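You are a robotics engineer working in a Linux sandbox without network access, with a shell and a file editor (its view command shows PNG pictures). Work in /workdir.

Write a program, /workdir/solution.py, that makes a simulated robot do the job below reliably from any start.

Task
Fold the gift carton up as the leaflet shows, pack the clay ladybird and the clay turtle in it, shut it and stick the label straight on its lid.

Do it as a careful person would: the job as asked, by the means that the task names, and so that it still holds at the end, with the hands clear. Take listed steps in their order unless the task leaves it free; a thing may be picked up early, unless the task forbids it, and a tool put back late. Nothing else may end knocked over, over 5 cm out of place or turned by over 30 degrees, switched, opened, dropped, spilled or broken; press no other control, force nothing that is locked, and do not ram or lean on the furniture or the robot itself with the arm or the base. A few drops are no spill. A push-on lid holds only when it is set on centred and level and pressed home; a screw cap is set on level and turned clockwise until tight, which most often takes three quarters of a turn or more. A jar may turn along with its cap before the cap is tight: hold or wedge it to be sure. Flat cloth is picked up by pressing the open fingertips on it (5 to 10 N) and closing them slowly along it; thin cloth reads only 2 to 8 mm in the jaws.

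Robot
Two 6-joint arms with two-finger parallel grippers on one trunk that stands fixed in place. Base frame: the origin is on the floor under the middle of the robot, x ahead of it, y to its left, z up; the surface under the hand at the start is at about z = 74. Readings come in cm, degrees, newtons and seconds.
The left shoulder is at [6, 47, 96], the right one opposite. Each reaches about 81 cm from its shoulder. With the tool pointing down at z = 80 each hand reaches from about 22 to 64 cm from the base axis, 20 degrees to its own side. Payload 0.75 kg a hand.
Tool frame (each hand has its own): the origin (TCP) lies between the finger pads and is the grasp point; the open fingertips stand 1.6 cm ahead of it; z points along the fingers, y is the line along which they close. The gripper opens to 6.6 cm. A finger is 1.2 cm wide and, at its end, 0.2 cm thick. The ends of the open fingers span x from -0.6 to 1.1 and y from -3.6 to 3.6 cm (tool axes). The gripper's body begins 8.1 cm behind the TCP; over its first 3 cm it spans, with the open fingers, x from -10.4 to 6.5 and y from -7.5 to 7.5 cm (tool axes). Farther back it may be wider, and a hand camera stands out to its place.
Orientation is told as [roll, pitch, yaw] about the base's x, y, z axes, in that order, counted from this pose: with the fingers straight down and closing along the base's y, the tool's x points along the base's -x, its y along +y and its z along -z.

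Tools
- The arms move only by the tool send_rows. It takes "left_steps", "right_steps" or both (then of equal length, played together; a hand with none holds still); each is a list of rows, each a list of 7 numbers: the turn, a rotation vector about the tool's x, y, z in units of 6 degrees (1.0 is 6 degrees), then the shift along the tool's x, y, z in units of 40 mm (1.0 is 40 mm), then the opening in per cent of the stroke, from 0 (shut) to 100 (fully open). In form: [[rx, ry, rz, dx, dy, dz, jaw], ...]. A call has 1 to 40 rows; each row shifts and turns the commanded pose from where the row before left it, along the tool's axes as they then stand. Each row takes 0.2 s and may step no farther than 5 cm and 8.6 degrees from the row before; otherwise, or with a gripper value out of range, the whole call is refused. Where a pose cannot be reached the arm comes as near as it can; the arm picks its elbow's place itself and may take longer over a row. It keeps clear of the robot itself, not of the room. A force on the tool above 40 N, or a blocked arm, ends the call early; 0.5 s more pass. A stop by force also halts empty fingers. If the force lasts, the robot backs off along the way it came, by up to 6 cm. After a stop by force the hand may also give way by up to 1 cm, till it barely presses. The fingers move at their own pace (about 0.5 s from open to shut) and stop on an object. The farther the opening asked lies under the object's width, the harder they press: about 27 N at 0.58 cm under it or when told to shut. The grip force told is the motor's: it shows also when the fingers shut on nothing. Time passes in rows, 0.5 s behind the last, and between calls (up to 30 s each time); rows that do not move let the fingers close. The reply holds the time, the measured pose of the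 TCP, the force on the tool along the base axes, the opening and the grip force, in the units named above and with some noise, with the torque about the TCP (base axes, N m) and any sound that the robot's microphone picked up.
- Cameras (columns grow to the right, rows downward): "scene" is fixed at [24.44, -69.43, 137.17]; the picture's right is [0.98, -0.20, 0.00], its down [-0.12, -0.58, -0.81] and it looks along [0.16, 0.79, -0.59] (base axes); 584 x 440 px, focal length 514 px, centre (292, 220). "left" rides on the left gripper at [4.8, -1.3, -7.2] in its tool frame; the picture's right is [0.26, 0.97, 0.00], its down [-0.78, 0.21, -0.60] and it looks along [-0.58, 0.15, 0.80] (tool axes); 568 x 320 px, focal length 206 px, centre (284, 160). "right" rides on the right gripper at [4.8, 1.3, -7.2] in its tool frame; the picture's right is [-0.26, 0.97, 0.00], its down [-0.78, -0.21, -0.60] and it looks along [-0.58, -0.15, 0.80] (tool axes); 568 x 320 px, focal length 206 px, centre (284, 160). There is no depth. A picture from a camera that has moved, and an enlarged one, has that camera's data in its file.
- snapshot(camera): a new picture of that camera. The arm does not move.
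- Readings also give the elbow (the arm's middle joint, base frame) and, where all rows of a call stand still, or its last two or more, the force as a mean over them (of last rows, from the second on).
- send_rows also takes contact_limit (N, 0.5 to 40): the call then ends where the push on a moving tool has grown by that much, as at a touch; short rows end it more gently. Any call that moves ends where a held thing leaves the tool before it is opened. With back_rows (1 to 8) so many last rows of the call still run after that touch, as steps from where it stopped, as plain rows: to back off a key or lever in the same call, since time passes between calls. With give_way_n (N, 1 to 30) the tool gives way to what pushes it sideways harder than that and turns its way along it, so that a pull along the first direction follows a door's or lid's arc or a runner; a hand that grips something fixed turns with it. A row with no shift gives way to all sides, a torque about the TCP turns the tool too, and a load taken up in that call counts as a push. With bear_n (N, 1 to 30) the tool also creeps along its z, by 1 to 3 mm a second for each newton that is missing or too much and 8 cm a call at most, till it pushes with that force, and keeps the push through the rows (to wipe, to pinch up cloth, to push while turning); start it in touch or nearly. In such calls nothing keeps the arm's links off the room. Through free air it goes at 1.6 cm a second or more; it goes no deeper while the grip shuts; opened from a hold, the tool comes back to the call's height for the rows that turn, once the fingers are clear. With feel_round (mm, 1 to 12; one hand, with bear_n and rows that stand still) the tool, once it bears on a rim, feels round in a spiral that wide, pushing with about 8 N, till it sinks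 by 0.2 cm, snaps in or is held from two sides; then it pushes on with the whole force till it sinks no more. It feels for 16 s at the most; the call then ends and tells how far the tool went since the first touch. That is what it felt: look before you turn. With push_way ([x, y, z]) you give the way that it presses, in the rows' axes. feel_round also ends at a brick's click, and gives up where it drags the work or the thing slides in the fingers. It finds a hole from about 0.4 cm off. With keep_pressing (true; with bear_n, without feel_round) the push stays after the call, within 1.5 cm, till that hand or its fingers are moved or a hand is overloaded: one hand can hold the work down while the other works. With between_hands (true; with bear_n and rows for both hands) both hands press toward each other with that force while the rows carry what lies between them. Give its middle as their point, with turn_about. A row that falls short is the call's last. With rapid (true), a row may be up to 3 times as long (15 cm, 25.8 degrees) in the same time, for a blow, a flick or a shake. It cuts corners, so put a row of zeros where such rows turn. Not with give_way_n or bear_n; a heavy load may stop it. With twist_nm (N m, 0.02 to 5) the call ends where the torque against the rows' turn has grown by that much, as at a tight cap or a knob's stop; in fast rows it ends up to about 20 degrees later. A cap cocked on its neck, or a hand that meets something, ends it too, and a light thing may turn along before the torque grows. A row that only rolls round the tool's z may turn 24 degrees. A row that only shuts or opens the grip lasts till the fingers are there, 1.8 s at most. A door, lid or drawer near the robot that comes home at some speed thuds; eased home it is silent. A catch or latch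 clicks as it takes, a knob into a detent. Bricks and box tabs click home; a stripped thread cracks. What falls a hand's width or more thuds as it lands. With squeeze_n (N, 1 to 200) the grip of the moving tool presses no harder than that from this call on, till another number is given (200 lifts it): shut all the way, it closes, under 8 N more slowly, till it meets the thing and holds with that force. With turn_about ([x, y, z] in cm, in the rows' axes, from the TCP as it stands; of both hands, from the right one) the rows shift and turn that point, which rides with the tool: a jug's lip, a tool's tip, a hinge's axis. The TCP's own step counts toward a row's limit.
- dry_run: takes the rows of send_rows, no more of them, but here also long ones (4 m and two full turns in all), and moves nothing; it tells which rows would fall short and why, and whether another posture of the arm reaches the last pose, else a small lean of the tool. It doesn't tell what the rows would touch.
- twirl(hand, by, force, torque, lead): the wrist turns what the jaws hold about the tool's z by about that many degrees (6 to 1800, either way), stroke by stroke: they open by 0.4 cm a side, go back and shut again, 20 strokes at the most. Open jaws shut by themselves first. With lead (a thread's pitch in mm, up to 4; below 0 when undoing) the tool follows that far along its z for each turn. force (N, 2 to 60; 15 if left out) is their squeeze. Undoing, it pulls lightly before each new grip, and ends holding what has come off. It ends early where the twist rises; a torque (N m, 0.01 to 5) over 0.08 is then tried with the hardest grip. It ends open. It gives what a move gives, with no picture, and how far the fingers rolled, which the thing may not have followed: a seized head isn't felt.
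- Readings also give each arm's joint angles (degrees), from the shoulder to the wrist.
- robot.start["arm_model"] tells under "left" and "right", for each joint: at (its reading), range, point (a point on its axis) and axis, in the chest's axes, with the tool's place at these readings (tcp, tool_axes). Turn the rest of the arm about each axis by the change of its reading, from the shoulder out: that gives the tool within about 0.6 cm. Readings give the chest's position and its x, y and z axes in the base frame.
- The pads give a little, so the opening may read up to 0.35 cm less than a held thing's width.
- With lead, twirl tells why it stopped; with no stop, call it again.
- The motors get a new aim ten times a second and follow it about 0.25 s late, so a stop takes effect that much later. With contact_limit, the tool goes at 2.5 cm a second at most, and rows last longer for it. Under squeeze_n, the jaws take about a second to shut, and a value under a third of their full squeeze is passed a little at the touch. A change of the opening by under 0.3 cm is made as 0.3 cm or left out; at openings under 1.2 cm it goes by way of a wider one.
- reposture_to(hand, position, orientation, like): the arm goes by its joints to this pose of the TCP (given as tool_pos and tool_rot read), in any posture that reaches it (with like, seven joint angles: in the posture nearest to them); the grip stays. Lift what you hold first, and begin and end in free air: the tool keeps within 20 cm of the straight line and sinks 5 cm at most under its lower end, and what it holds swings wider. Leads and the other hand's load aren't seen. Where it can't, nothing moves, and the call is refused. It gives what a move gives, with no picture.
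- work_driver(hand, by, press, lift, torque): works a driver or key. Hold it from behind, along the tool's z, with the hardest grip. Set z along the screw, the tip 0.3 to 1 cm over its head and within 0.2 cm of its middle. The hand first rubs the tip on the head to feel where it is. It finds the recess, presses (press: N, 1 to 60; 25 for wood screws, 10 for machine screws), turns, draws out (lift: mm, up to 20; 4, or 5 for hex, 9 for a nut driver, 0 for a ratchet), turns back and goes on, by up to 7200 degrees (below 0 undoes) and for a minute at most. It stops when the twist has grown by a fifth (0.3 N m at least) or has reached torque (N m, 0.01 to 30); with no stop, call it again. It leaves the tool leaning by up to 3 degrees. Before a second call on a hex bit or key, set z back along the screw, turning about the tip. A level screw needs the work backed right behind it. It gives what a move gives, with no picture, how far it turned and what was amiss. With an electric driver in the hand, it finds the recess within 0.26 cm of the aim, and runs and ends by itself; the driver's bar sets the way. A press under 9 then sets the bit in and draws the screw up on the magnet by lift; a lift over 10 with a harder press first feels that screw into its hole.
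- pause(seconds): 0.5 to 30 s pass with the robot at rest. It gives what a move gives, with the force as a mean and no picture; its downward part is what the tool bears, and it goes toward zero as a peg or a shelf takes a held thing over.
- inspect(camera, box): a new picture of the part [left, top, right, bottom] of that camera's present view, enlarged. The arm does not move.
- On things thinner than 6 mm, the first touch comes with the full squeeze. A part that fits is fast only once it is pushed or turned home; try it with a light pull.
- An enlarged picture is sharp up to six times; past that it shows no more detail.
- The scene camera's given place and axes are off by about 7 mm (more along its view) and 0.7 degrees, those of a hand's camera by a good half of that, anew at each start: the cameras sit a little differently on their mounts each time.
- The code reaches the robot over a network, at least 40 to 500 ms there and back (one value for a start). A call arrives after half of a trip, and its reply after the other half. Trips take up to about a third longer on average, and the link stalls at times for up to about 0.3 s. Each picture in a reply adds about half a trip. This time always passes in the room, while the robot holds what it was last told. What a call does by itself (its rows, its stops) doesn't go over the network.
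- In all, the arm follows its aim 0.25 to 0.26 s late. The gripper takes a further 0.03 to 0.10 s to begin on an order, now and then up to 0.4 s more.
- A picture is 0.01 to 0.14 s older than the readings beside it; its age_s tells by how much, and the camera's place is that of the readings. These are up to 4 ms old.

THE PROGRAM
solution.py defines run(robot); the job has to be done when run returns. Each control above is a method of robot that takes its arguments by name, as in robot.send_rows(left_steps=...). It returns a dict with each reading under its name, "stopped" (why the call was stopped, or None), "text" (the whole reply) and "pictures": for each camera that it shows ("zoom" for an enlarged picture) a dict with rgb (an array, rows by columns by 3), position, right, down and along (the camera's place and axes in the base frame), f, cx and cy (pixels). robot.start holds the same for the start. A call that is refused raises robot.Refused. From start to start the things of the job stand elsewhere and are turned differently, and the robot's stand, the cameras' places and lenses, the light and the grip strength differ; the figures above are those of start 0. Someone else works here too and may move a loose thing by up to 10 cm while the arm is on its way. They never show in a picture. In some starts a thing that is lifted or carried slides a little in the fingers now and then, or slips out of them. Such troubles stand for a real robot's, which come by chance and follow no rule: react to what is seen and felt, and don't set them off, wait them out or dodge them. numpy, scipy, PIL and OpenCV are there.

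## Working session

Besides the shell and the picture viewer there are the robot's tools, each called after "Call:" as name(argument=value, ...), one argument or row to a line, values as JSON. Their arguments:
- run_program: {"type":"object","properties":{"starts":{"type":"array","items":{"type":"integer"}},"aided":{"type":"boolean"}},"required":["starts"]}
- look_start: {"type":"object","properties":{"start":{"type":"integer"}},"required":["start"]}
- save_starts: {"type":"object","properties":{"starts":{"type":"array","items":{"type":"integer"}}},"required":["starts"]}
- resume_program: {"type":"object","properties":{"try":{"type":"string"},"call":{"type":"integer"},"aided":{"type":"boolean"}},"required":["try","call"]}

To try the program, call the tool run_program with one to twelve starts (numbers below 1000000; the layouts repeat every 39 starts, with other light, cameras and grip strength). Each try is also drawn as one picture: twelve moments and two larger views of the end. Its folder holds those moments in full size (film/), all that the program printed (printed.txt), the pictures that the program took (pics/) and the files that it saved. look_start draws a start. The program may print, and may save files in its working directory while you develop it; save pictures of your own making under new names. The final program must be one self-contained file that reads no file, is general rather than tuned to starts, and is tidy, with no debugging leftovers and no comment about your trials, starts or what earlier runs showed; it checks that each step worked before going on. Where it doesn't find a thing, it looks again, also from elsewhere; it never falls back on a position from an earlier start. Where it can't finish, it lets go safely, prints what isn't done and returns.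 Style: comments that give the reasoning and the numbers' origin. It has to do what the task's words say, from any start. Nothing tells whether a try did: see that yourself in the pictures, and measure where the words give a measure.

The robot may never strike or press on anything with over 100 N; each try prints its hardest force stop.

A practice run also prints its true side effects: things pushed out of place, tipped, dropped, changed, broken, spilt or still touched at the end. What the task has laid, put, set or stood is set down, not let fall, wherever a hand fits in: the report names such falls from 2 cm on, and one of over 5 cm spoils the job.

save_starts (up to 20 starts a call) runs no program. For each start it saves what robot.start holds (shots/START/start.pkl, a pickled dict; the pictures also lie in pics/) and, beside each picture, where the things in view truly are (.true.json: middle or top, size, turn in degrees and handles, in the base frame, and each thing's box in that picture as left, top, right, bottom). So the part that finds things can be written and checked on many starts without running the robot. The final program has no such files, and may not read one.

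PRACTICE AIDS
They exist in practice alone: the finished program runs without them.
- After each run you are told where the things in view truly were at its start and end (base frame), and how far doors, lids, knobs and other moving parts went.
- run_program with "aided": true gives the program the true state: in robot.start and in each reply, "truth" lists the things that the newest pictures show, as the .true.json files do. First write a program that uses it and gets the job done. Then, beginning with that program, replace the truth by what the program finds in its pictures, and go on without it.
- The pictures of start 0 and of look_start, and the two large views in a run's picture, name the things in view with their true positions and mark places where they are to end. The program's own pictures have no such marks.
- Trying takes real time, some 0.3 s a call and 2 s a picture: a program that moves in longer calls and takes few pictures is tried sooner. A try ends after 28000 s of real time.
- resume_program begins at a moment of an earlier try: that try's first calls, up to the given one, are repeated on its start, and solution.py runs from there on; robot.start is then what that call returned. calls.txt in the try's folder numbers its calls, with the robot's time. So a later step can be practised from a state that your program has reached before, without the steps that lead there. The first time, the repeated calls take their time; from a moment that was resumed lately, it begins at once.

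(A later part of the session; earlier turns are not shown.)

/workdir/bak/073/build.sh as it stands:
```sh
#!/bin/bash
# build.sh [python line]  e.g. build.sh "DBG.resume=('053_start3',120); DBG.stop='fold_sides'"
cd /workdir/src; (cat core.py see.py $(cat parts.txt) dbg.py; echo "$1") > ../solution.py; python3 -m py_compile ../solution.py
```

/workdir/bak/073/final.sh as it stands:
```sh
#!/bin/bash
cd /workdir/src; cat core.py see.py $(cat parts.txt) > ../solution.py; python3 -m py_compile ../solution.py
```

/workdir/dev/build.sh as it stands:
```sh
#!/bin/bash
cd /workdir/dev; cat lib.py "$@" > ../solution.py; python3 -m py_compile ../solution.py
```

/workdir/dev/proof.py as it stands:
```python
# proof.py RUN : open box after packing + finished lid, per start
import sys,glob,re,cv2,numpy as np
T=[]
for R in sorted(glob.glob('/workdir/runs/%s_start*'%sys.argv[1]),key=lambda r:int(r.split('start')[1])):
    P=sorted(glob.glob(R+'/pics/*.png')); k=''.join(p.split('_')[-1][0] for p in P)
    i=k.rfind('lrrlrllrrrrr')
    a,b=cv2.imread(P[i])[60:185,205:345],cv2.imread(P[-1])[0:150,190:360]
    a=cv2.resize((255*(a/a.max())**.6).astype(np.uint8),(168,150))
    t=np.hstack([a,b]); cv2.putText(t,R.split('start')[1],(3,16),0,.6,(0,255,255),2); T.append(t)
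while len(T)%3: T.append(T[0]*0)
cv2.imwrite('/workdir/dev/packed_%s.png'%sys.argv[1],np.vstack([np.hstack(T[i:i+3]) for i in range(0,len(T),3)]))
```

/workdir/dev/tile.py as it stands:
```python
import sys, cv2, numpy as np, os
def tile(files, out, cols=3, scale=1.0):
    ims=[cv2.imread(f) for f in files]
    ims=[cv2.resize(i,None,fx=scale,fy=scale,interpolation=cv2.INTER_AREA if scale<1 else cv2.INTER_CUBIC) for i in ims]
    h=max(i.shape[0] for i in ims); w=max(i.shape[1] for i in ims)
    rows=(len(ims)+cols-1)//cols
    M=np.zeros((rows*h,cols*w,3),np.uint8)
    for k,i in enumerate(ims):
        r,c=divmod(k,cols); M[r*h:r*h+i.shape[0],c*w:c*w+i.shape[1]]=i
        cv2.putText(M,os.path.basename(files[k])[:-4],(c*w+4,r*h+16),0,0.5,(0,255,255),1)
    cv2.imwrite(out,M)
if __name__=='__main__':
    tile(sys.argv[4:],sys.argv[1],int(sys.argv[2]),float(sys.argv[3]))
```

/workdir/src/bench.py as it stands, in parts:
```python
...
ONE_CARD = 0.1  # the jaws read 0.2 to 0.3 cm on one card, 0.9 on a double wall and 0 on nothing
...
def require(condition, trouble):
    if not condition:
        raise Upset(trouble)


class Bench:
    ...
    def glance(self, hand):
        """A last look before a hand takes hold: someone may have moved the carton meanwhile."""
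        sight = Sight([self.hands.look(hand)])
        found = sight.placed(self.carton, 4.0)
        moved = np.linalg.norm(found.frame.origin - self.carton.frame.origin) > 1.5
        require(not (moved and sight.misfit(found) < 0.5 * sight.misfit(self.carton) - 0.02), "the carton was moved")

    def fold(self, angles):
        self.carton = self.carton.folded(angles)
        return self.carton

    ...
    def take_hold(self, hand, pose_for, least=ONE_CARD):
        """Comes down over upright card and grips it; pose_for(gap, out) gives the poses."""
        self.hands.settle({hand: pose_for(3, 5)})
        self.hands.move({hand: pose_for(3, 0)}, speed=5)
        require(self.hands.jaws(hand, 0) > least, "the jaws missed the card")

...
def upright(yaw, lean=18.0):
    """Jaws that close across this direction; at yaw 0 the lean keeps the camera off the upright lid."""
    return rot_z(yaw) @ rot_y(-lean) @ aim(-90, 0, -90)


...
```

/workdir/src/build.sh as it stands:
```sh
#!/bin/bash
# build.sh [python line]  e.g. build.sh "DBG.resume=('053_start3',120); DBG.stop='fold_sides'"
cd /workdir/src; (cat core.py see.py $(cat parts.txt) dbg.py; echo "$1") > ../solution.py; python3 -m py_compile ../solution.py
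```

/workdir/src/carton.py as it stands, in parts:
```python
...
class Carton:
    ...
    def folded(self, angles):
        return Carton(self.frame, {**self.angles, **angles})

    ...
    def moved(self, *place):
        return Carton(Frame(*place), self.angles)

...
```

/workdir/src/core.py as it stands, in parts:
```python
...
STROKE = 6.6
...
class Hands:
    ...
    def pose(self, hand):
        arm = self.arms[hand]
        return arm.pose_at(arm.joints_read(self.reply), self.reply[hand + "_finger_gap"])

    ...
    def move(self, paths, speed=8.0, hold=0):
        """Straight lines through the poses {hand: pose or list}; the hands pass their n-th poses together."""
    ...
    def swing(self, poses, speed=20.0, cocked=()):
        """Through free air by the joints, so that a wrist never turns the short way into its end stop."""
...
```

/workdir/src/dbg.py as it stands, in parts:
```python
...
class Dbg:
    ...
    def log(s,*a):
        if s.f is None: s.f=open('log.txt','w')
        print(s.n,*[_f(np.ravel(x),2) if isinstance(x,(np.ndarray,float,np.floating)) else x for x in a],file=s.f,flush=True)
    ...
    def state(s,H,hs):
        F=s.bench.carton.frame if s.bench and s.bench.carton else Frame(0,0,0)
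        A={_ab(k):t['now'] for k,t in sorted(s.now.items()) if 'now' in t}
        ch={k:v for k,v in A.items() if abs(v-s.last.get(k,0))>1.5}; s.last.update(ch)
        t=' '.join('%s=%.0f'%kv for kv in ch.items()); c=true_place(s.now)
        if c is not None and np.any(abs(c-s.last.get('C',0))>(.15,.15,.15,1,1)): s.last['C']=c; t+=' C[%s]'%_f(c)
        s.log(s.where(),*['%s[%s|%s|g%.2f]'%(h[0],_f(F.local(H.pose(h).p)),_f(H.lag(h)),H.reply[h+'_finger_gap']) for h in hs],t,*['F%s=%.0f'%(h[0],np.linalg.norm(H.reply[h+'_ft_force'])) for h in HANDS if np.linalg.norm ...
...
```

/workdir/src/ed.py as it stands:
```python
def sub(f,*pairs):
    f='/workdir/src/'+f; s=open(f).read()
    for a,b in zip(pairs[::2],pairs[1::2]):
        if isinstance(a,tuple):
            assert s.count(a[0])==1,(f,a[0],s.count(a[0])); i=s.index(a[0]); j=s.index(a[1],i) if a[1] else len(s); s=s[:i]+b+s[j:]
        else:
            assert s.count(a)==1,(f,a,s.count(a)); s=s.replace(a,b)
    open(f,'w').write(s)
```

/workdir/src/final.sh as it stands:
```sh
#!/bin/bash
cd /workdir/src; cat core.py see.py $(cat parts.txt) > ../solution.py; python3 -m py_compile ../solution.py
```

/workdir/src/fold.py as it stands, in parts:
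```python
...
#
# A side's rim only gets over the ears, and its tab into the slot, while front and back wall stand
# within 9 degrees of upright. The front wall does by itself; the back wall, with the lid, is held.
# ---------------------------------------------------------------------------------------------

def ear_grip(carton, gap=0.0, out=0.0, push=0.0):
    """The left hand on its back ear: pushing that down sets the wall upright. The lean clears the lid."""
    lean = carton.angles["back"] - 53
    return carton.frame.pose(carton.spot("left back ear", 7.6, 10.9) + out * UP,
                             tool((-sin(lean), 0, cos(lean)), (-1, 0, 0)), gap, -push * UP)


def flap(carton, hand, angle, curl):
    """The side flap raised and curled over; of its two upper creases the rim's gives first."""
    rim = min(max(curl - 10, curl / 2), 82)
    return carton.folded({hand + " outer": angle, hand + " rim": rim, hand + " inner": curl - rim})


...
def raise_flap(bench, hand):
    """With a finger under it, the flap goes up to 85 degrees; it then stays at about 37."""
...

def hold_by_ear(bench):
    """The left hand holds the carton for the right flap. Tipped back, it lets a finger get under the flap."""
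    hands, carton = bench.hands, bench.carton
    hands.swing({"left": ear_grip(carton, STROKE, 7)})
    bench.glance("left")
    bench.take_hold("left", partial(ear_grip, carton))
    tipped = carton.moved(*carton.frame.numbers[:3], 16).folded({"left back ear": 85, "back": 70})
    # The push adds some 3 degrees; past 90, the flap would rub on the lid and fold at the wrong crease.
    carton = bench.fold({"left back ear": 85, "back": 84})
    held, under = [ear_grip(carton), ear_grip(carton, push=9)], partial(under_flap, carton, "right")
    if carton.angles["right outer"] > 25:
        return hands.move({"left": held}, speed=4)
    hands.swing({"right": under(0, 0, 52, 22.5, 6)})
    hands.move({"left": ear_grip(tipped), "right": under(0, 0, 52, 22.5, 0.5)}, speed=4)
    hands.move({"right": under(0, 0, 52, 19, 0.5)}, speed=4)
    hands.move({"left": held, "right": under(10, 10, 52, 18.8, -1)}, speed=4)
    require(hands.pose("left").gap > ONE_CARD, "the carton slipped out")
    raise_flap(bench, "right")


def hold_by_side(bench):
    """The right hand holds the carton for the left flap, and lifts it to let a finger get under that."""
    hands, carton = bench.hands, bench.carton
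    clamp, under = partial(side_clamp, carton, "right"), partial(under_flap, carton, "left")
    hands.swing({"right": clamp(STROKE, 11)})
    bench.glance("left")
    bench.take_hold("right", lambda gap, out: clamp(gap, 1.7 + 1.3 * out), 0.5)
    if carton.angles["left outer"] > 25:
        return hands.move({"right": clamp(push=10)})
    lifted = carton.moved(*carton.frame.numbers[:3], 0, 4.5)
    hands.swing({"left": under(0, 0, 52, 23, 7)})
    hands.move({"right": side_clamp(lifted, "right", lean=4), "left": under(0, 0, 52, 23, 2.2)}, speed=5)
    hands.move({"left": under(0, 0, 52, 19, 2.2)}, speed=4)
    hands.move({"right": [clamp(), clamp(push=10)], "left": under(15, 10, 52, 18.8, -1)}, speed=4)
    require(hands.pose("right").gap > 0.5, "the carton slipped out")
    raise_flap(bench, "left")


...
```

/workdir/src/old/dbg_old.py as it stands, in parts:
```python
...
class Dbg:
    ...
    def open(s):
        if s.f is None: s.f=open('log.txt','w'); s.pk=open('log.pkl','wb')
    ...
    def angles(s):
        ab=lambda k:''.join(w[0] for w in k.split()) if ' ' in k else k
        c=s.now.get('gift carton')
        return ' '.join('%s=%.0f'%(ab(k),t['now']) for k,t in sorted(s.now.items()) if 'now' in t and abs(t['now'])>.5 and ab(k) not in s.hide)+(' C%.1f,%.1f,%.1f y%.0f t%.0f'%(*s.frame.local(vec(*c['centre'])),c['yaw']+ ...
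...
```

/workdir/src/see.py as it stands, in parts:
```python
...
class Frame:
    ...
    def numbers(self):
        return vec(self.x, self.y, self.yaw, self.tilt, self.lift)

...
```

```bash
cd /workdir; python3 dev/proof.py 075; awk '$2>350{printf "%s:%d%s ",$1,$2,substr($4,1,2)}' runs/075_start98/calls.txt; echo; awk '/STEP fold_side right/,/STEP fold_side left/' runs/072_start59/log.txt | cut -c1-170; for s in 96 111; do grep -B1 -A1 reposture runs/075_start$s/calls.txt | grep -B2 pause | tr '\n' ';'; echo; done
```

```text
118:351pa 119:354se 120:358se 121:360se 122:362se 123:367se 124:371se 125:373se 126:377pa 127:380se 128:384se 129:388se 130:393se 131:396se 132:398re 133:402se 134:403sn 135:403sn 136:409se 137:410sn 138:413se 139:415se 140:416se 141:422se 142:424se 143:426se 144:429se 145:433se 146:436se 147:444se 148:445se 149:453se 150:454se 151:457se 152:460se 153:462se 154:463se 155:464se 156:466se 157:468se 158:470se 159:473se 160:474se 161:475se 162:477se 163:481se 164:485se 165:492se 166:497se 167:497sn 168:498sn 169:500se 170:500sn 171:501sn 172:507se 173:507sn 174:510se 175:512se 176:514se 177:515se 178:520se 179:525se 180:527se 181:531se 182:532se 183:533se 184:534se 185:537se 186:538se 187:540se 188:543se 189:544se 190:546se 191:547se 192:551se 193:555se 194:562se 195:567se 196:567sn 197:568sn 198:570se 199:570sn 200:571sn 201:577se 202:577sn 203:580se 204:582se 205:584se 206:585se 207:590se 208:595se 209:597se 210:599se 211:602se 212:604se 213:605se 214:606se 215:608se 216:610se 217:612se 218:615se 219:617se 220:618se 221:622se 222:626se 223:633se 224:638se 225:639sn 226:639sn 227:641se 228:642sn 229:642sn 230:648se 231:649sn 232:652se 233:653se 234:655se 235:657se 236:658se 237:663se 238:667se 239:669se 240:673se 241:674se 242:675se 243:677se 244:679se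 245:681se 246:683se 247:686se 248:687se 249:688se 250:693se 251:697se 252:703se 253:709se 254:709sn 255:710sn 
130 == STEP fold_side right t=347 04:34:00
131 survey+4 r[12.0 -31.2 41.2|-0.2 0.1 -0.1|g6.59] 
133 survey+4 l[-0.1 18.3 21.8|-0.1 -0.1 0.1|g6.59] r[-0.5 -18.4 21.5|-0.5 -0.0 -0.2|g6.59] 
135 >> fit 0.2s 35.6 13.8 0.1 moved 0.0 -0.1 0.3 err -0.61 -0.02 0.15 mis 0.009 front 84/83 back 80/78 ro 0/0
136 hold_by_ear+3 l[2.3 7.8 10.1|-0.2 0.2 -0.2|g6.59] 
138 hold_by_ear+5 l[2.5 7.6 8.3|-0.0 0.0 -0.1|g3.01] 
139 hold_by_ear+5 l[2.6 7.5 3.3|0.0 -0.1 -0.0|g3.01] 
140 hold_by_ear+5 l[2.6 7.5 3.3|0.0 -0.1 -0.1|g0.18] lbe=91 C[36.1 13.4 74.7 -2.0 0.0]
141 hold_by_ear+12 r[-2.5 -21.2 7.7|0.1 0.1 -0.1|g3.98] 
142 hold_by_ear+13 l[4.1 8.2 4.1|-0.0 -0.0 0.1|g0.18] r[-2.6 -21.5 2.3|-0.0 -0.2 0.1|g3.98] bw=70 C[36.5 13.9 76.3 0.0 18.0]
143 hold_by_ear+14 r[-2.5 -18.0 2.3|0.0 -0.2 0.0|g3.98] 
144 hold_by_ear+15 l[2.2 8.3 2.9|-0.1 0.1 -0.3|g0.19] r[-2.6 -17.8 3.1|-0.1 -0.2 -0.2|g3.98] bw=85 riw=2 row=6 rwt=3 C[36.4 14.1 74.9 0.0 1.0]
145 raise_flap+4 r[-1.9 -7.4 11.7|0.3 -0.4 0.1|g3.98] bw=87 lbe=93 low=2 riw=6 row=80 rwt=7 C[36.2 14.2 74.9 -1.0 1.0]
146 raise_flap+5 r[-2.3 -19.0 13.2|0.1 -0.3 -0.2|g3.98] riw=1 rwt=1
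148 roll_side+16 r[-0.5 -20.6 10.4|0.3 -0.2 0.2|g0.00] 
150 roll_side+17 r[-0.6 -6.2 6.1|0.1 0.2 0.3|g6.30] bw=89 riw=11 row=91 rwt=72 C[36.0 14.4 74.7 -2.0 0.0]
151 roll_side+25 r[-0.7 -6.5 2.4|-0.1 0.3 0.3|g3.50] rbe=91 rfe=90 riw=58 row=89 rwt=93
152 roll_side+28 r[-0.6 -7.7 1.7|-0.1 0.4 0.0|g0.99] lbe=91 rbe=90 riw=110 rwt=70 C[36.0 13.9 74.9 -1.0 1.0]
153 roll_side+29 r[-0.4 -7.8 1.7|0.1 0.3 0.0|g0.91] 
154 latch_side+3 r[-0.5 -8.0 1.5|-0.0 -0.0 -0.0|g0.83] lbe=89 riw=106 rwt=74 C[36.1 13.7 74.8 0.0 0.0]
155 latch_side+4 r[-0.4 -8.0 1.4|0.0 0.0 -0.1|g0.91] 
156 latch_side+5 r[-0.3 -7.9 1.0|-0.0 -0.0 0.4|g0.94] riw=103 rwt=77
157 latch_side+6 r[-0.1 -7.6 0.9|0.1 0.3 0.3|g2.03] 
158 latch_side+7 r[-2.0 -8.2 8.5|0.1 0.0 0.0|g4.03] 
159 press_rim+5 r[-1.5 -7.2 9.3|0.0 0.6 0.8|g0.00] 
160 press_rim+5 r[-1.7 -7.9 8.1|-0.2 -0.1 -0.4|g0.00] 
161 press_rim+5 r[-1.6 -8.0 8.1|-0.1 -0.2 -0.4|g0.00] 
162 press_rim+5 r[-1.6 -7.8 8.4|-0.1 0.0 -0.1|g0.00] 
163 !! heard: click
163 press_rim+6 r[-1.4 -7.9 8.5|0.1 -0.1 -0.5|g0.00] riw=85 rwt=94
164 let_go+9 r[-2.7 -13.1 23.8|0.2 -0.0 -0.0|g0.00] fw=88 lid=-4
165 let_go+9 l[-0.2 12.3 18.0|-0.1 0.0 0.1|g6.58] lid=-1 C[36.3 13.9 74.7 0.0 0.0]
166 survey+4 l[0.1 18.3 21.8|0.1 -0.1 0.1|g6.58] r[0.1 -18.2 21.5|0.1 0.2 -0.2|g6.59] 
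168 >> fit 0.2s 35.6 14.0 0.6 moved -0.0 0.2 0.4 err -0.74 0.06 0.55 mis 0.010 front 89/88 back 91/90 ro 92/90 ri 90/85
168 == STEP fold_side left t=438 04:36:11
95 248.8 s reposture_to;96 249.7 s reposture_to;97 253.3 s pause;
88 223.7 s reposture_to;89 224.5 s reposture_to;90 228.1 s pause;
```

View /workdir/dev/packed_075.png

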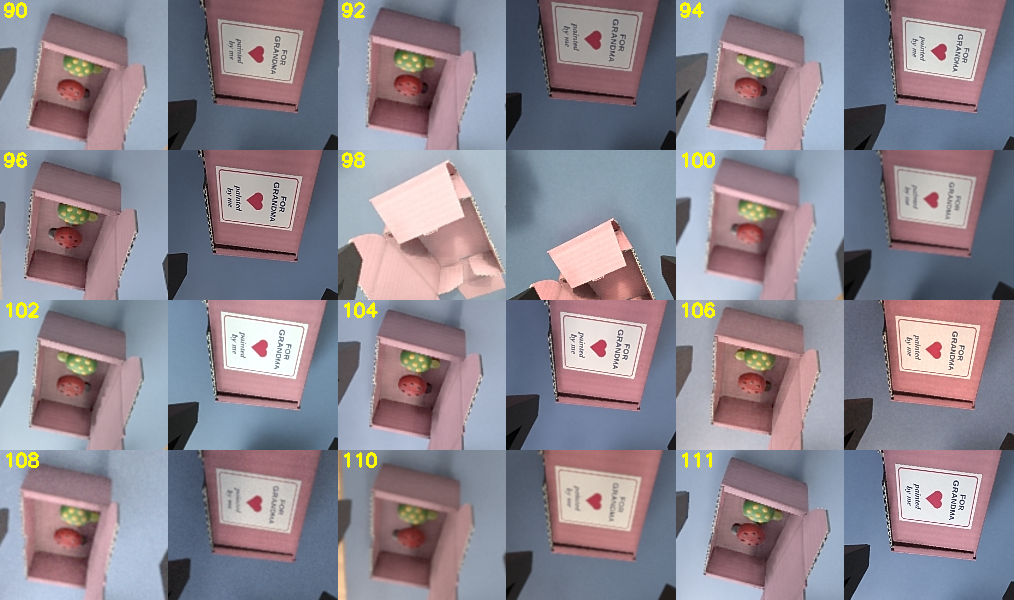

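```bash
cd /workdir; cd src; ./build.sh "DBG.stop='fold_side left'"; echo built
```

```text
built
```

Call:
run_program(
  starts=[98],
  aided=true,
)

```text
start 98: the program ran to its end; ended at 493 s after 168 calls; force stops 0; side effects: none; picture: runs/076_start98/film.png
truly, at the start (base frame, cm): gift carton middle [34.0, 13.0, 74.7], turned -90.0 degrees; clay ladybird middle [51.7, 43.1, 75.5], turned 138.0 degrees; gift carton inside top [34.4, 13.0, 74.9], turned -90.0 degrees; clay turtle middle [37.5, 51.5, 75.5], turned 102.0 degrees; label middle [44.5, -19.0, 82.1], turned -90.0 degrees; gift carton right front ear middle [26.3, 2.9, 74.7], turned to -0.0 degrees (shut 90.0, open 0.0); gift carton right outer wall middle [34.0, 1.7, 74.7], turned to 0.0 degrees (shut 90.0, open 0.0); gift carton right wall top middle [34.0, -1.6, 74.7], turned to -0.0 degrees (shut 90.0, open 0.0); gift carton right inner wall middle [34.0, -4.8, 74.7], turned to -0.0 degrees (shut 90.0, open 0.0); gift carton front wall middle [26.2, 13.0, 74.7], turned to 0.0 degrees (shut 90.0, open 0.0); gift carton right back ear middle [41.7, 2.9, 74.7], turned to 0.0 degrees (shut 90.0, open 0.0); gift carton back wall middle [41.9, 13.0, 74.7], turned to -0.0 degrees (shut 90.0, open 0.0); blue craft board middle [41.5, 13.0, 74.3], turned -90.0 degrees; gift carton left inner wall middle [34.0, 30.8, 74.7], turned to -0.0 degrees (shut 90.0, open 0.0); gift carton right lid wing middle [49.5, 3.7, 74.7], turned to 0.0 degrees (shut 90.0, open 0.0); gift carton left front ear middle [26.3, 23.1, 74.7], turned to -0.0 degrees (shut 90.0, open 0.0)
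truly, at the end (base frame, cm): gift carton middle [36.1, 13.7, 74.8], turned -91.0 degrees; clay ladybird middle [51.7, 43.1, 75.5], turned 138.0 degrees; gift carton inside top [36.5, 13.7, 74.9], turned -91.0 degrees; clay turtle middle [37.5, 51.5, 75.5], turned 102.0 degrees; label middle [44.5, -19.2, 82.1], turned -89.0 degrees; gift carton right lid wing middle [40.7, 4.3, 85.4], turned to 1.3 degrees (shut 90.0, open 0.0); gift carton left lid wing middle [41.1, 23.0, 85.4], turned to 1.3 degrees (shut 90.0, open 0.0); gift carton tuck flap middle [41.1, 13.6, 92.7], turned to -0.0 degrees (shut 90.0, open 0.0); gift carton right wall top middle [35.9, 5.7, 80.6], turned to 94.9 degrees (shut 90.0, open 0.0); gift carton right outer wall middle [35.9, 5.4, 77.7], turned to 89.5 degrees (shut 90.0, open 0.0); gift carton lid middle [41.0, 13.6, 85.4], turned to -1.3 degrees (shut 90.0, open 0.0); gift carton right inner wall middle [35.9, 6.1, 77.7], turned to 84.4 degrees (shut 90.0, open 0.0); gift carton right front ear middle [33.1, 5.8, 77.6], turned to 89.4 degrees (shut 90.0, open 0.0); gift carton left inner wall middle [36.4, 31.5, 74.9], turned to 0.0 degrees (shut 90.0, open 0.0); gift carton left back ear middle [39.0, 21.7, 77.5], turned to 89.7 degrees (shut 90.0, open 0.0); gift carton left front ear middle [33.3, 21.3, 77.6], turned to 101.8 degrees (shut 90.0, open 0.0)
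truly, parts that move: gift carton right front ear turns from 90 (shut) to 0 (open) degrees: -0 at the start, -1.3 to 172 on the way, 89.4 at the end; gift carton right outer wall turns from 90 (shut) to 0 (open) degrees: 0 at the start, -6.6 to 90.3 on the way, 89.5 at the end; gift carton right wall top turns from 90 (shut) to 0 (open) degrees: -0 at the start, -0 to 94.9 on the way, 94.9 at the end; gift carton right inner wall turns from 90 (shut) to 0 (open) degrees: -0 at the start, -0 to 110.3 on the way, 84.4 at the end; gift carton front wall turns from 90 (shut) to 0 (open) degrees: 0 at the start, 0 to 139.7 on the way, 88.6 at the end; gift carton right back ear turns from 90 (shut) to 0 (open) degrees: 0 at the start, 0 to 172 on the way, 89.4 at the end; gift carton back wall turns from 90 (shut) to 0 (open) degrees: -0 at the start, -0 to 132.2 on the way, 90.5 at the end; gift carton left inner wall turns from 90 (shut) to 0 (open) degrees: -0 at the start, -0 to -0 on the way, 0 at the end
Stopped: debug stop. Not done: fold the left side wall, pack the ladybird, pack the turtle, bend the tuck flap and the left wing, bend the right wing, shut the lid, stick the label on, see that the label is straight.
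```

```bash
cd /workdir; src/final.sh; R=$(ls -d runs/* | tail -1); echo $R; grep ">> fit" $R/log.txt | head -6 | cut -c1-150; awk '/STEP fold_side right/,/STEP fold_side left/' $R/log.txt | head -38 | cut -c1-170
```

```text
runs/076_start98
25 >> fit 0.0s 33.4 13.3 0.5 moved 0.0 0.1 0.0 err -0.64 0.30 0.47 mis 0.006
34 >> fit 0.1s 33.3 13.2 0.5 moved -0.0 -0.1 0.0 err -0.66 0.24 0.47 mis 0.005 front -3/0 back 0/-0
77 >> fit 0.2s 35.4 13.9 -0.5 moved -0.1 0.2 -0.5 err -0.58 0.27 0.50 mis 0.013 front 82/82 back 78/76
77 >> fit 0.2s 35.5 13.9 -0.5 moved 0.1 -0.0 0.0 err -0.48 0.25 0.50 mis 0.014 front 81/82 back 79/76
105 >> fit 0.1s 35.6 14.0 -0.3 moved 0.0 0.1 0.2 err -0.64 0.16 0.70 mis 0.011 front 83/83 back 78/75
135 >> fit 0.2s 35.5 14.0 -0.3 moved -0.0 0.0 0.0 err -0.68 0.16 0.70 mis 0.010 front 84/83 back 77/76 ro 0/0
130 == STEP fold_side right t=390 06:50:14
131 survey+4 r[12.1 -31.3 41.1|-0.2 0.1 -0.2|g6.55] 
133 survey+4 l[-0.2 18.6 21.9|-0.1 0.2 0.2|g6.55] r[-0.0 -18.4 21.7|-0.1 0.0 0.0|g6.55] 
135 >> fit 0.2s 35.5 14.0 -0.3 moved -0.0 0.0 0.0 err -0.68 0.16 0.70 mis 0.010 front 84/83 back 77/76 ro 0/0
136 hold_by_ear+3 l[2.6 7.6 10.6|-0.2 -0.0 0.1|g6.55] 
138 hold_by_ear+5 l[2.7 7.6 8.4|0.0 -0.0 -0.1|g3.00] 
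139 hold_by_ear+5 l[2.8 7.5 3.3|0.1 -0.1 -0.1|g3.00] 
140 hold_by_ear+5 l[2.6 7.4 3.2|-0.1 -0.2 -0.2|g0.20] lbe=92 C[36.0 13.3 74.8 -3.0 0.0]
141 hold_by_ear+12 r[-2.5 -21.2 7.6|0.1 0.1 -0.1|g3.98] 
142 hold_by_ear+13 l[4.2 8.1 3.9|0.0 -0.1 -0.1|g0.20] r[-2.6 -21.4 2.2|-0.1 -0.2 0.0|g3.98] bw=69 C[36.5 13.9 76.0 -1.0 15.0]
143 hold_by_ear+14 r[-2.6 -18.0 2.2|-0.0 -0.2 0.0|g3.98] 
144 hold_by_ear+15 l[2.2 8.2 2.6|-0.2 -0.0 -0.5|g0.20] r[-2.7 -17.6 3.2|-0.2 -0.1 -0.1|g3.98] bw=88 riw=3 row=6 rwt=3 C[36.4 14.1 74.9 -1.0 1.0]
145 raise_flap+4 r[-2.1 -7.2 11.6|0.2 -0.3 -0.1|g3.98] low=2 riw=6 row=81 rwt=7 C[36.2 14.2 74.9 -2.0 1.0]
146 raise_flap+5 r[-2.4 -18.6 13.5|-0.0 0.1 0.1|g3.98] lbe=93 lid=-4 riw=1 rwt=1
148 roll_side+16 r[-0.7 -20.4 10.2|0.1 -0.1 -0.0|g0.00] bw=90
150 roll_side+17 r[-0.7 -6.3 6.0|-0.0 0.1 0.2|g6.36] riw=12 row=90 rwt=75 C[35.9 14.4 74.7 -4.0 0.0]
151 roll_side+26 r[-0.7 -6.6 2.3|-0.2 0.2 0.3|g3.51] rbe=93 rfe=89 riw=61 rwt=90
152 roll_side+29 r[-0.8 -8.0 1.6|-0.3 0.1 -0.0|g0.97] rbe=90 riw=110 rwt=70 C[35.7 13.7 74.9 -2.0 1.0]
153 roll_side+30 r[-0.7 -8.1 1.6|-0.2 -0.0 -0.1|g0.90] lbe=91
154 latch_side+3 r[-0.6 -8.2 1.4|-0.1 -0.2 -0.1|g0.86] riw=107 rwt=74
155 latch_side+4 r[-0.6 -8.2 1.4|-0.1 -0.2 -0.1|g0.90] 
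156 latch_side+5 r[-0.1 -8.1 0.8|0.1 -0.2 0.2|g0.94]  C[35.9 13.7 74.7 -1.0 0.0]
157 latch_side+6 r[-0.2 -7.8 0.8|0.1 0.1 0.2|g2.07] riw=104
158 latch_side+7 r[-2.1 -8.3 8.4|-0.1 -0.1 -0.1|g4.02] 
159 press_rim+5 r[-1.6 -7.7 9.0|-0.1 0.1 0.5|g0.00] 
160 press_rim+5 r[-1.4 -7.8 8.4|0.1 0.0 -0.1|g0.00] 
161 press_rim+5 r[-1.4 -7.7 8.6|0.1 0.1 0.1|g0.00] 
162 press_rim+5 r[-1.4 -7.8 8.5|0.1 -0.0 0.0|g0.00] 
163 !! heard: click
163 press_rim+6 r[-1.3 -8.1 8.8|0.2 -0.3 -0.2|g0.00] riw=84 rwt=95
164 let_go+9 r[-3.1 -13.2 23.5|-0.2 -0.2 -0.4|g0.00] fw=88 lid=-6
165 let_go+9 l[0.1 12.1 18.0|0.2 -0.1 0.1|g6.59] lid=-1 C[36.1 13.7 74.8 -1.0 0.0]
166 survey+4 l[0.1 18.4 21.4|0.2 -0.0 -0.3|g6.59] r[-0.0 -18.5 21.4|-0.1 -0.1 -0.3|g6.59] 
168 >> fit 0.2s 35.2 14.0 -1.1 moved -0.3 0.0 -0.8 err -0.90 0.27 -0.10 mis 0.017 front 92/89 back 91/90 ro 92/90 ri 90/84
168 == STEP fold_side left t=492 06:53:09
```

```bash
cd /workdir; cat > dev/peek.py <<'E'
def run(robot):
    T={}
    for c in ('left','right','scene'):
        r=robot.snapshot(camera=c); T.update({t['name'].replace('gift carton ',''):t for t in r['truth']})
    print({k:round(t['now']) for k,t in T.items() if 'now' in t}, T.get('gift carton',{}).get('centre'), T.get('gift carton',{}).get('yaw'), T.get('gift carton',{}).get('tilt'))
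    print([r[k] for k in('left_finger_gap','left_tool_pos','left_ft_force','right_finger_gap','right_tool_pos','right_ft_force')])
E
cp dev/peek.py solution.py
```

```text
(no output)
```

Call:
resume_program(
  try="075_start98",
  call=151,
  aided=true,
)

```text
start 98: the program crashed; ended at 459 s after 3 calls; force stops 0; side effects: gift left back ear is still touched; gift right inner is still touched; gift flap is still touched; picture: runs/077_start98/film.png
truly, at the start (base frame, cm): gift carton middle [34.0, 13.0, 74.7], turned -90.0 degrees; clay ladybird middle [51.7, 43.1, 75.5], turned 138.0 degrees; gift carton inside top [34.4, 13.0, 74.9], turned -90.0 degrees; clay turtle middle [37.5, 51.5, 75.5], turned 102.0 degrees; label middle [44.5, -19.0, 82.1], turned -90.0 degrees; gift carton right front ear middle [26.3, 2.9, 74.7], turned to -0.0 degrees (shut 90.0, open 0.0); gift carton right outer wall middle [34.0, 1.7, 74.7], turned to 0.0 degrees (shut 90.0, open 0.0); gift carton right wall top middle [34.0, -1.6, 74.7], turned to -0.0 degrees (shut 90.0, open 0.0); gift carton right inner wall middle [34.0, -4.8, 74.7], turned to -0.0 degrees (shut 90.0, open 0.0); gift carton front wall middle [26.2, 13.0, 74.7], turned to 0.0 degrees (shut 90.0, open 0.0); gift carton right back ear middle [41.7, 2.9, 74.7], turned to 0.0 degrees (shut 90.0, open 0.0); gift carton back wall middle [41.9, 13.0, 74.7], turned to -0.0 degrees (shut 90.0, open 0.0); blue craft board middle [41.5, 13.0, 74.3], turned -90.0 degrees; gift carton left inner wall middle [34.0, 30.8, 74.7], turned to -0.0 degrees (shut 90.0, open 0.0); gift carton right lid wing middle [49.5, 3.7, 74.7], turned to 0.0 degrees (shut 90.0, open 0.0); gift carton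 left front ear middle [26.3, 23.1, 74.7], turned to -0.0 degrees (shut 90.0, open 0.0)
truly, at the end (base frame, cm): gift carton middle [36.6, 13.9, 74.7], turned -90.0 degrees; clay ladybird middle [51.7, 43.0, 75.5], turned 138.0 degrees; gift carton inside top [37.0, 13.9, 74.9], turned -90.0 degrees; clay turtle middle [37.4, 51.4, 75.5], turned 102.0 degrees; label middle [44.5, -19.1, 82.1], turned -90.0 degrees; gift carton right inner wall middle [36.5, 7.7, 78.4], turned to 79.6 degrees (shut 90.0, open 0.0); gift carton left back ear middle [39.3, 21.9, 77.5], turned to 91.0 degrees (shut 90.0, open 0.0); gift carton right front ear middle [33.3, 6.2, 77.8], turned to 95.6 degrees (shut 90.0, open 0.0); gift carton right outer wall middle [36.5, 5.6, 77.7], turned to 89.9 degrees (shut 90.0, open 0.0); gift carton right wall top middle [36.5, 5.9, 80.8], turned to 69.0 degrees (shut 90.0, open 0.0); gift carton left front ear middle [33.4, 21.5, 77.8], turned to 101.5 degrees (shut 90.0, open 0.0); gift carton left outer wall middle [36.6, 25.2, 74.8], turned to 0.9 degrees (shut 90.0, open 0.0); gift carton left wall top middle [36.7, 28.5, 74.8], turned to 0.0 degrees (shut 90.0, open 0.0); gift carton left lid wing middle [41.6, 23.2, 85.4], turned to 1.3 degrees (shut 90.0, open 0.0); gift carton front wall middle [31.3, 14.0, 77.6], turned to 82.8 degrees (shut 90.0, open 0.0); gift carton back wall middle [41.4, 13.9, 77.7], turned to 91.4 degrees (shut 90.0, open 0.0)
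truly, parts that move: gift carton right front ear turns from 90 (shut) to 0 (open) degrees: -0 at the start, -1.2 to 172 on the way, 95.6 at the end; gift carton right outer wall turns from 90 (shut) to 0 (open) degrees: 0 at the start, -4.8 to 90.4 on the way, 89.9 at the end; gift carton right wall top turns from 90 (shut) to 0 (open) degrees: -0 at the start, -0 to 69 on the way, 69 at the end; gift carton right inner wall turns from 90 (shut) to 0 (open) degrees: -0 at the start, -0 to 79.6 on the way, 79.6 at the end; gift carton front wall turns from 90 (shut) to 0 (open) degrees: 0 at the start, 0 to 139.8 on the way, 82.8 at the end; gift carton right back ear turns from 90 (shut) to 0 (open) degrees: 0 at the start, -1.4 to 172 on the way, 100.2 at the end; gift carton back wall turns from 90 (shut) to 0 (open) degrees: -0 at the start, -0 to 136.3 on the way, 91.4 at the end; gift carton left inner wall turns from 90 (shut) to 0 (open) degrees: -0 at the start, -0 to 0.1 on the way, 0.1 at the end
{'right inner wall': 80, 'left back ear': 91, 'right front ear': 96, 'right outer wall': 90, 'right wall top': 69, 'right back ear': 100, 'left front ear': 102, 'left outer wall': 1, 'left wall top': 0, 'left lid wing': 1, 'front wall': 83, 'back wall': 91} [36.6, 13.9, 74.7] -90.0 0
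Traceback (most recent call last):
  File "solution.py", line 6, in run
    print([r[k] for k in('left_finger_gap','left_tool_pos','left_ft_force','right_finger_gap','right_tool_pos','right_ft_force')])
           ~^^^
KeyError: 'left_finger_gap'
```

```bash
cd /workdir; src/final.sh; R=$(ls -d runs/* | tail -1); echo $R; python3 dev/tile.py dev/v.png 2 1.2 $R/pics/*left.png $R/pics/*right.png; ls $R/pics
```

```text
runs/077_start98
190_left.json
190_left.png
191_right.json
191_right.png
192_scene.json
192_scene.png
```

```bash
cd /workdir; cat > dev/bw.py <<'E'
import sys,glob,re
for g in sys.argv[1:]:
  for R in sorted(glob.glob('/workdir/runs/'+g)):
    A={}; out=[]; on=False; fit=None
    for l in open(R+'/log.txt'):
        A.update({k:int(v) for k,v in re.findall(r' ([a-z]+)=(-?\d+)\b',l) if k!='t'})
        w=l.split()[1]
        if 'STEP fold_side right' in l: on=True
        if not on: continue
        if '>> fit' in l and not out: out.append(re.search(r'back (\S+)',l)[1]+' y'+l.split()[5])
        if w=='hold_by_ear+5' and 'g0.' in l: out.append('z'+re.search(r'l\[\S+ \S+ (\S+)\|',l)[1]+' bw%d'%A['bw'])
        if w=='hold_by_ear+15': out.append('-> z%s lag%s bw%d'%(*re.search(r'l\[\S+ \S+ (\S+)\|\S+ \S+ (\S+)\|',l).groups(),A['bw']))
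        if w.startswith('roll_side') and 'g6.' in l: out.append('roll bw%d'%A['bw'])
        if w.startswith('roll_side') and 'g3.' in l: out.append('bw%d rim%d'%(A['bw'],A['rwt']))
        if w=='latch_side+7': out.append('latch bw%d rim%d'%(A['bw'],A['rwt'])); break
    print(R.split('/')[-1].replace('start',''),*out)
E
python3 dev/bw.py '063*' '065*' '072*' '076*'
```

```text
063_1 80/78 y11.5 z3.3 bw79 -> z3.0 lag-0.2 bw85 roll bw86 bw86 rim90 latch bw88 rim75
063_11 80/78 y0.6 z3.3 bw79 -> z3.1 lag-0.0 bw82 roll bw82 bw82 rim90 latch bw82 rim77
063_13 79/76 y13.6 z3.3 bw77 -> z3.1 lag-0.1 bw82 roll bw87 bw87 rim92 latch bw87 rim78
063_17 80/78 y13.6 z3.3 bw78 -> z2.9 lag-0.3 bw86 roll bw87 bw90 rim90 latch bw90 rim78
063_20 80/77 y13.8 z3.2 bw78 -> z2.7 lag-0.4 bw86 roll bw88 bw90 rim86 latch bw90 rim76
063_27 80/77 y13.7 z3.2 bw78 -> z2.7 lag-0.5 bw87 roll bw89 bw89 rim88 latch bw89 rim74
063_3 81/79 y2.2 z3.3 bw79 -> z3.0 lag-0.1 bw83 roll bw83 bw85 rim88 latch bw85 rim76
063_30 82/79 y0.5 z3.1 bw79 -> z3.0 lag-0.1 bw80 roll bw80 bw80 rim85 latch bw80 rim75
063_31 80/78 y13.7 z3.2 bw79 -> z3.0 lag-0.1 bw83 roll bw84 bw84 rim89 latch bw84 rim75
063_4 80/78 y14.7 z3.3 bw78 -> z2.8 lag-0.4 bw87 roll bw89 bw89 rim86 latch bw90 rim74
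065_41 82/80 y0.8 z3.1 bw80 -> z3.0 lag-0.1 bw82 roll bw82 bw85 rim90 latch bw85 rim76
065_47 80/78 y7.7 z3.2 bw79 -> z3.1 lag-0.0 bw82 roll bw82 bw84 rim88 latch bw84 rim74
065_58 80/78 y0.2 z3.3 bw79 -> z3.2 lag0.1 bw81 roll bw81 bw81 rim83 latch bw81 rim72
065_60 80/78 y10.5 z3.3 bw78 -> z3.2 lag0.0 bw82 roll bw84 bw84 rim86 latch bw86 rim75
065_62 81/79 y0.3 z3.2 bw80 -> z3.1 lag-0.1 bw83 roll bw83 bw84 rim86 latch bw84 rim75
065_63 81/79 y7.3 z3.2 bw79 -> z3.1 lag-0.1 bw82 roll bw82 bw82 rim86 latch bw82 rim72
065_65 80/78 y6.7 z3.2 bw78 -> z2.9 lag-0.3 bw84 roll bw85 bw85 rim91 latch bw85 rim77
065_67 81/79 y6.3 z3.1 bw79 -> z2.9 lag-0.2 bw83 roll bw84 bw84 rim92 latch bw86 rim77
065_71 80/79 y0.9 z3.3 bw79 -> z3.2 lag0.0 bw82 roll bw82 bw84 rim92 latch bw84 rim78
065_72 80/78 y2.2 z3.2 bw78 -> z3.1 lag-0.1 bw80 roll bw80 bw80 rim86 latch bw80 rim74
072_34 82/79 y3.1 z3.0 bw80 -> z2.9 lag-0.2 bw81 roll bw81 bw83 rim90 latch bw83 rim75
072_35 81/79 y0.3 z3.3 bw79 -> z3.2 lag0.0 bw82 roll bw82 bw84 rim92 latch bw84 rim78
072_36 81/79 y0.4 z3.2 bw79 -> z3.1 lag-0.0 bw81 roll bw81 bw83 rim91 latch bw83 rim76
072_37 81/78 y-0.1 z3.3 bw79 -> z3.1 lag-0.1 bw83 roll bw84 bw84 rim93 latch bw84 rim79
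072_38 81/79 y9.4 z3.3 bw80 -> z3.2 lag0.0 bw82 roll bw82 bw84 rim92 latch bw84 rim80
072_40 81/78 y11.7 z3.3 bw79 -> z3.1 lag-0.1 bw84 roll bw88 bw88 rim92 latch bw88 rim79
072_48 82/80 y7.9 z3.3 bw80 -> z3.1 lag0.0 bw84 roll bw86 bw86 rim94 latch bw86 rim78
072_50 80/78 y0.2 z3.2 bw79 -> z3.1 lag-0.0 bw82 roll bw83 bw83 rim92 latch bw83 rim79
072_52 76/74 y13.8 z3.4 bw74 -> z2.8 lag-0.3 bw88 roll bw90 bw90 rim93 latch bw90 rim76
072_56 81/79 y13.9 z3.4 bw79 -> z3.0 lag-0.2 bw87 roll bw88 bw88 rim93 latch bw90 rim77
072_57 80/78 y0.3 z3.3 bw79 -> z2.8 lag-0.3 bw87 roll bw89 bw89 rim94 latch bw89 rim77
072_59 80/78 y13.8 z3.3 bw78 -> z2.9 lag-0.3 bw85 roll bw89 bw89 rim93 latch bw89 rim77
076_98 77/76 y14.0 z3.2 bw76 -> z2.6 lag-0.5 bw88 roll bw90 bw90 rim90 latch bw90 rim74
```

```bash
cd /workdir/src; PYTHONPATH=.:$PYTHONPATH python3 - <<'E'
from ed import sub
sub('fold.py',
'''# A side's rim only gets over the ears, and its tab into the slot, while front and back wall stand
# within 9 degrees of upright. The front wall does by itself; the back wall, with the lid, is held.
''','''# A side's rim only folds, and its tab gets into the slot, while front and back wall stand at 80 to
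# 91 degrees: lower, the ears' corners are in its way, and higher, the wall's own edge is. The front
# wall stands so by itself; the back wall, with the lid, is held.
''',
('def hold_by_ear(bench):','def hold_by_side(bench):'),
'''def bring_ear_to(bench, level, push):
    """The joints' friction holds the hand off its height, so its push is changed till it is there, by the arm's
    stiffness of some 20 N a cm. With half of that push taken off again, the same friction keeps it there."""
    hands = bench.hands
    for _ in range(7):
        miss = hands.pose("left").p[2] - level
        if abs(miss) < 0.08:
            break
        push = np.clip(push + np.clip(20 * miss, -4, 3), -12, 16)
        hands.move({"left": ear_grip(bench.carton, push=push)}, hold=1)
    hands.move({"left": ear_grip(bench.carton, push=push / 2)})


def hold_by_ear(bench):
    """The left hand holds the carton for the right flap. Tipped back, it lets a finger get under the flap."""
    hands, carton, push = bench.hands, bench.carton, 4
    hands.swing({"left": ear_grip(carton, STROKE, 7)})
    bench.glance("left")
    bench.take_hold("left", partial(ear_grip, carton))
    # The ear sinks by 0.05 cm for each degree that its wall comes up; with the lid's lean, 86 degrees look like 87.
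    level = hands.pose("left").p[2] - 0.05 * (87 - carton.angles["back"])
    tipped = carton.moved(*carton.frame.numbers[:3], 16).folded({"left back ear": 85, "back": 70})
    carton = bench.fold({"left back ear": 85, "back": 84})
    held, under = [ear_grip(carton), ear_grip(carton, push=push)], partial(under_flap, carton, "right")
    if carton.angles["right outer"] > 25:
        hands.move({"left": held}, speed=4)
    else:
        hands.swing({"right": under(0, 0, 52, 22.5, 6)})
        hands.move({"left": ear_grip(tipped), "right": under(0, 0, 52, 22.5, 0.5)}, speed=4)
        hands.move({"right": under(0, 0, 52, 19, 0.5)}, speed=4)
        hands.move({"left": held, "right": under(10, 10, 52, 18.8, -1)}, speed=4)
        require(hands.pose("left").gap > ONE_CARD, "the carton slipped out")
        raise_flap(bench, "right")
    bring_ear_to(bench, level, push)


''')
sub('fold.py',"with the lid's lean, 86 degrees look like 87.","the pictures read the wanted 86 as 87.")
E
./build.sh "DBG.stop='fold_side left'"; cd ..; cat > dev/bw.py <<'E'
import sys,glob,re
for g in sys.argv[1:]:
  for R in sorted(glob.glob('/workdir/runs/'+g)):
    A={}; out=[]; on=False
    for l in open(R+'/log.txt'):
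        A.update({k:int(v) for k,v in re.findall(r' ([a-z]+)=(-?\d+)\b',l) if k!='t'})
        w=l.split()[1]
        if 'STEP fold_side right' in l: on=True
        if 'STEP fold_side left' in l: break
        if not on: continue
        z=re.search(r'l\[\S+ \S+ (\S+)\|',l)
        if '>> fit' in l and not out: out.append(re.search(r'back (\S+)',l)[1]+' y'+l.split()[5])
        if w=='hold_by_ear+5' and 'g0.' in l: out.append('%s:%d'%(z[1],A['bw']))
        if w=='raise_flap+5': out.append('raised:%d |'%A['bw'])
        if w.startswith('bring_ear'): out.append('%s:%d'%(z[1],A['bw']))
        if w.startswith('roll_side') and 'g6.' in l: out.append('| roll %d'%A['bw'])
        if w.startswith('roll_side') and 'g3.' in l: out.append('%d rim%d'%(A['bw'],A['rwt']))
        if w=='latch_side+7': out.append('latch %d rim%d'%(A['bw'],A['rwt']))
        if 'click' in l or '##' in l: out.append(l.split()[-1])
    print(R.split('/')[-1].replace('start',''),*out)
E
sed -i 's/if abs(v-s.last.get(k,0))>1.5}/if abs(v-s.last.get(k,0))>(0.6 if k=="bw" else 1.5)}/' src/dbg.py; cd src; ./build.sh "DBG.stop='fold_side left'"
```

```text
(no output)
```

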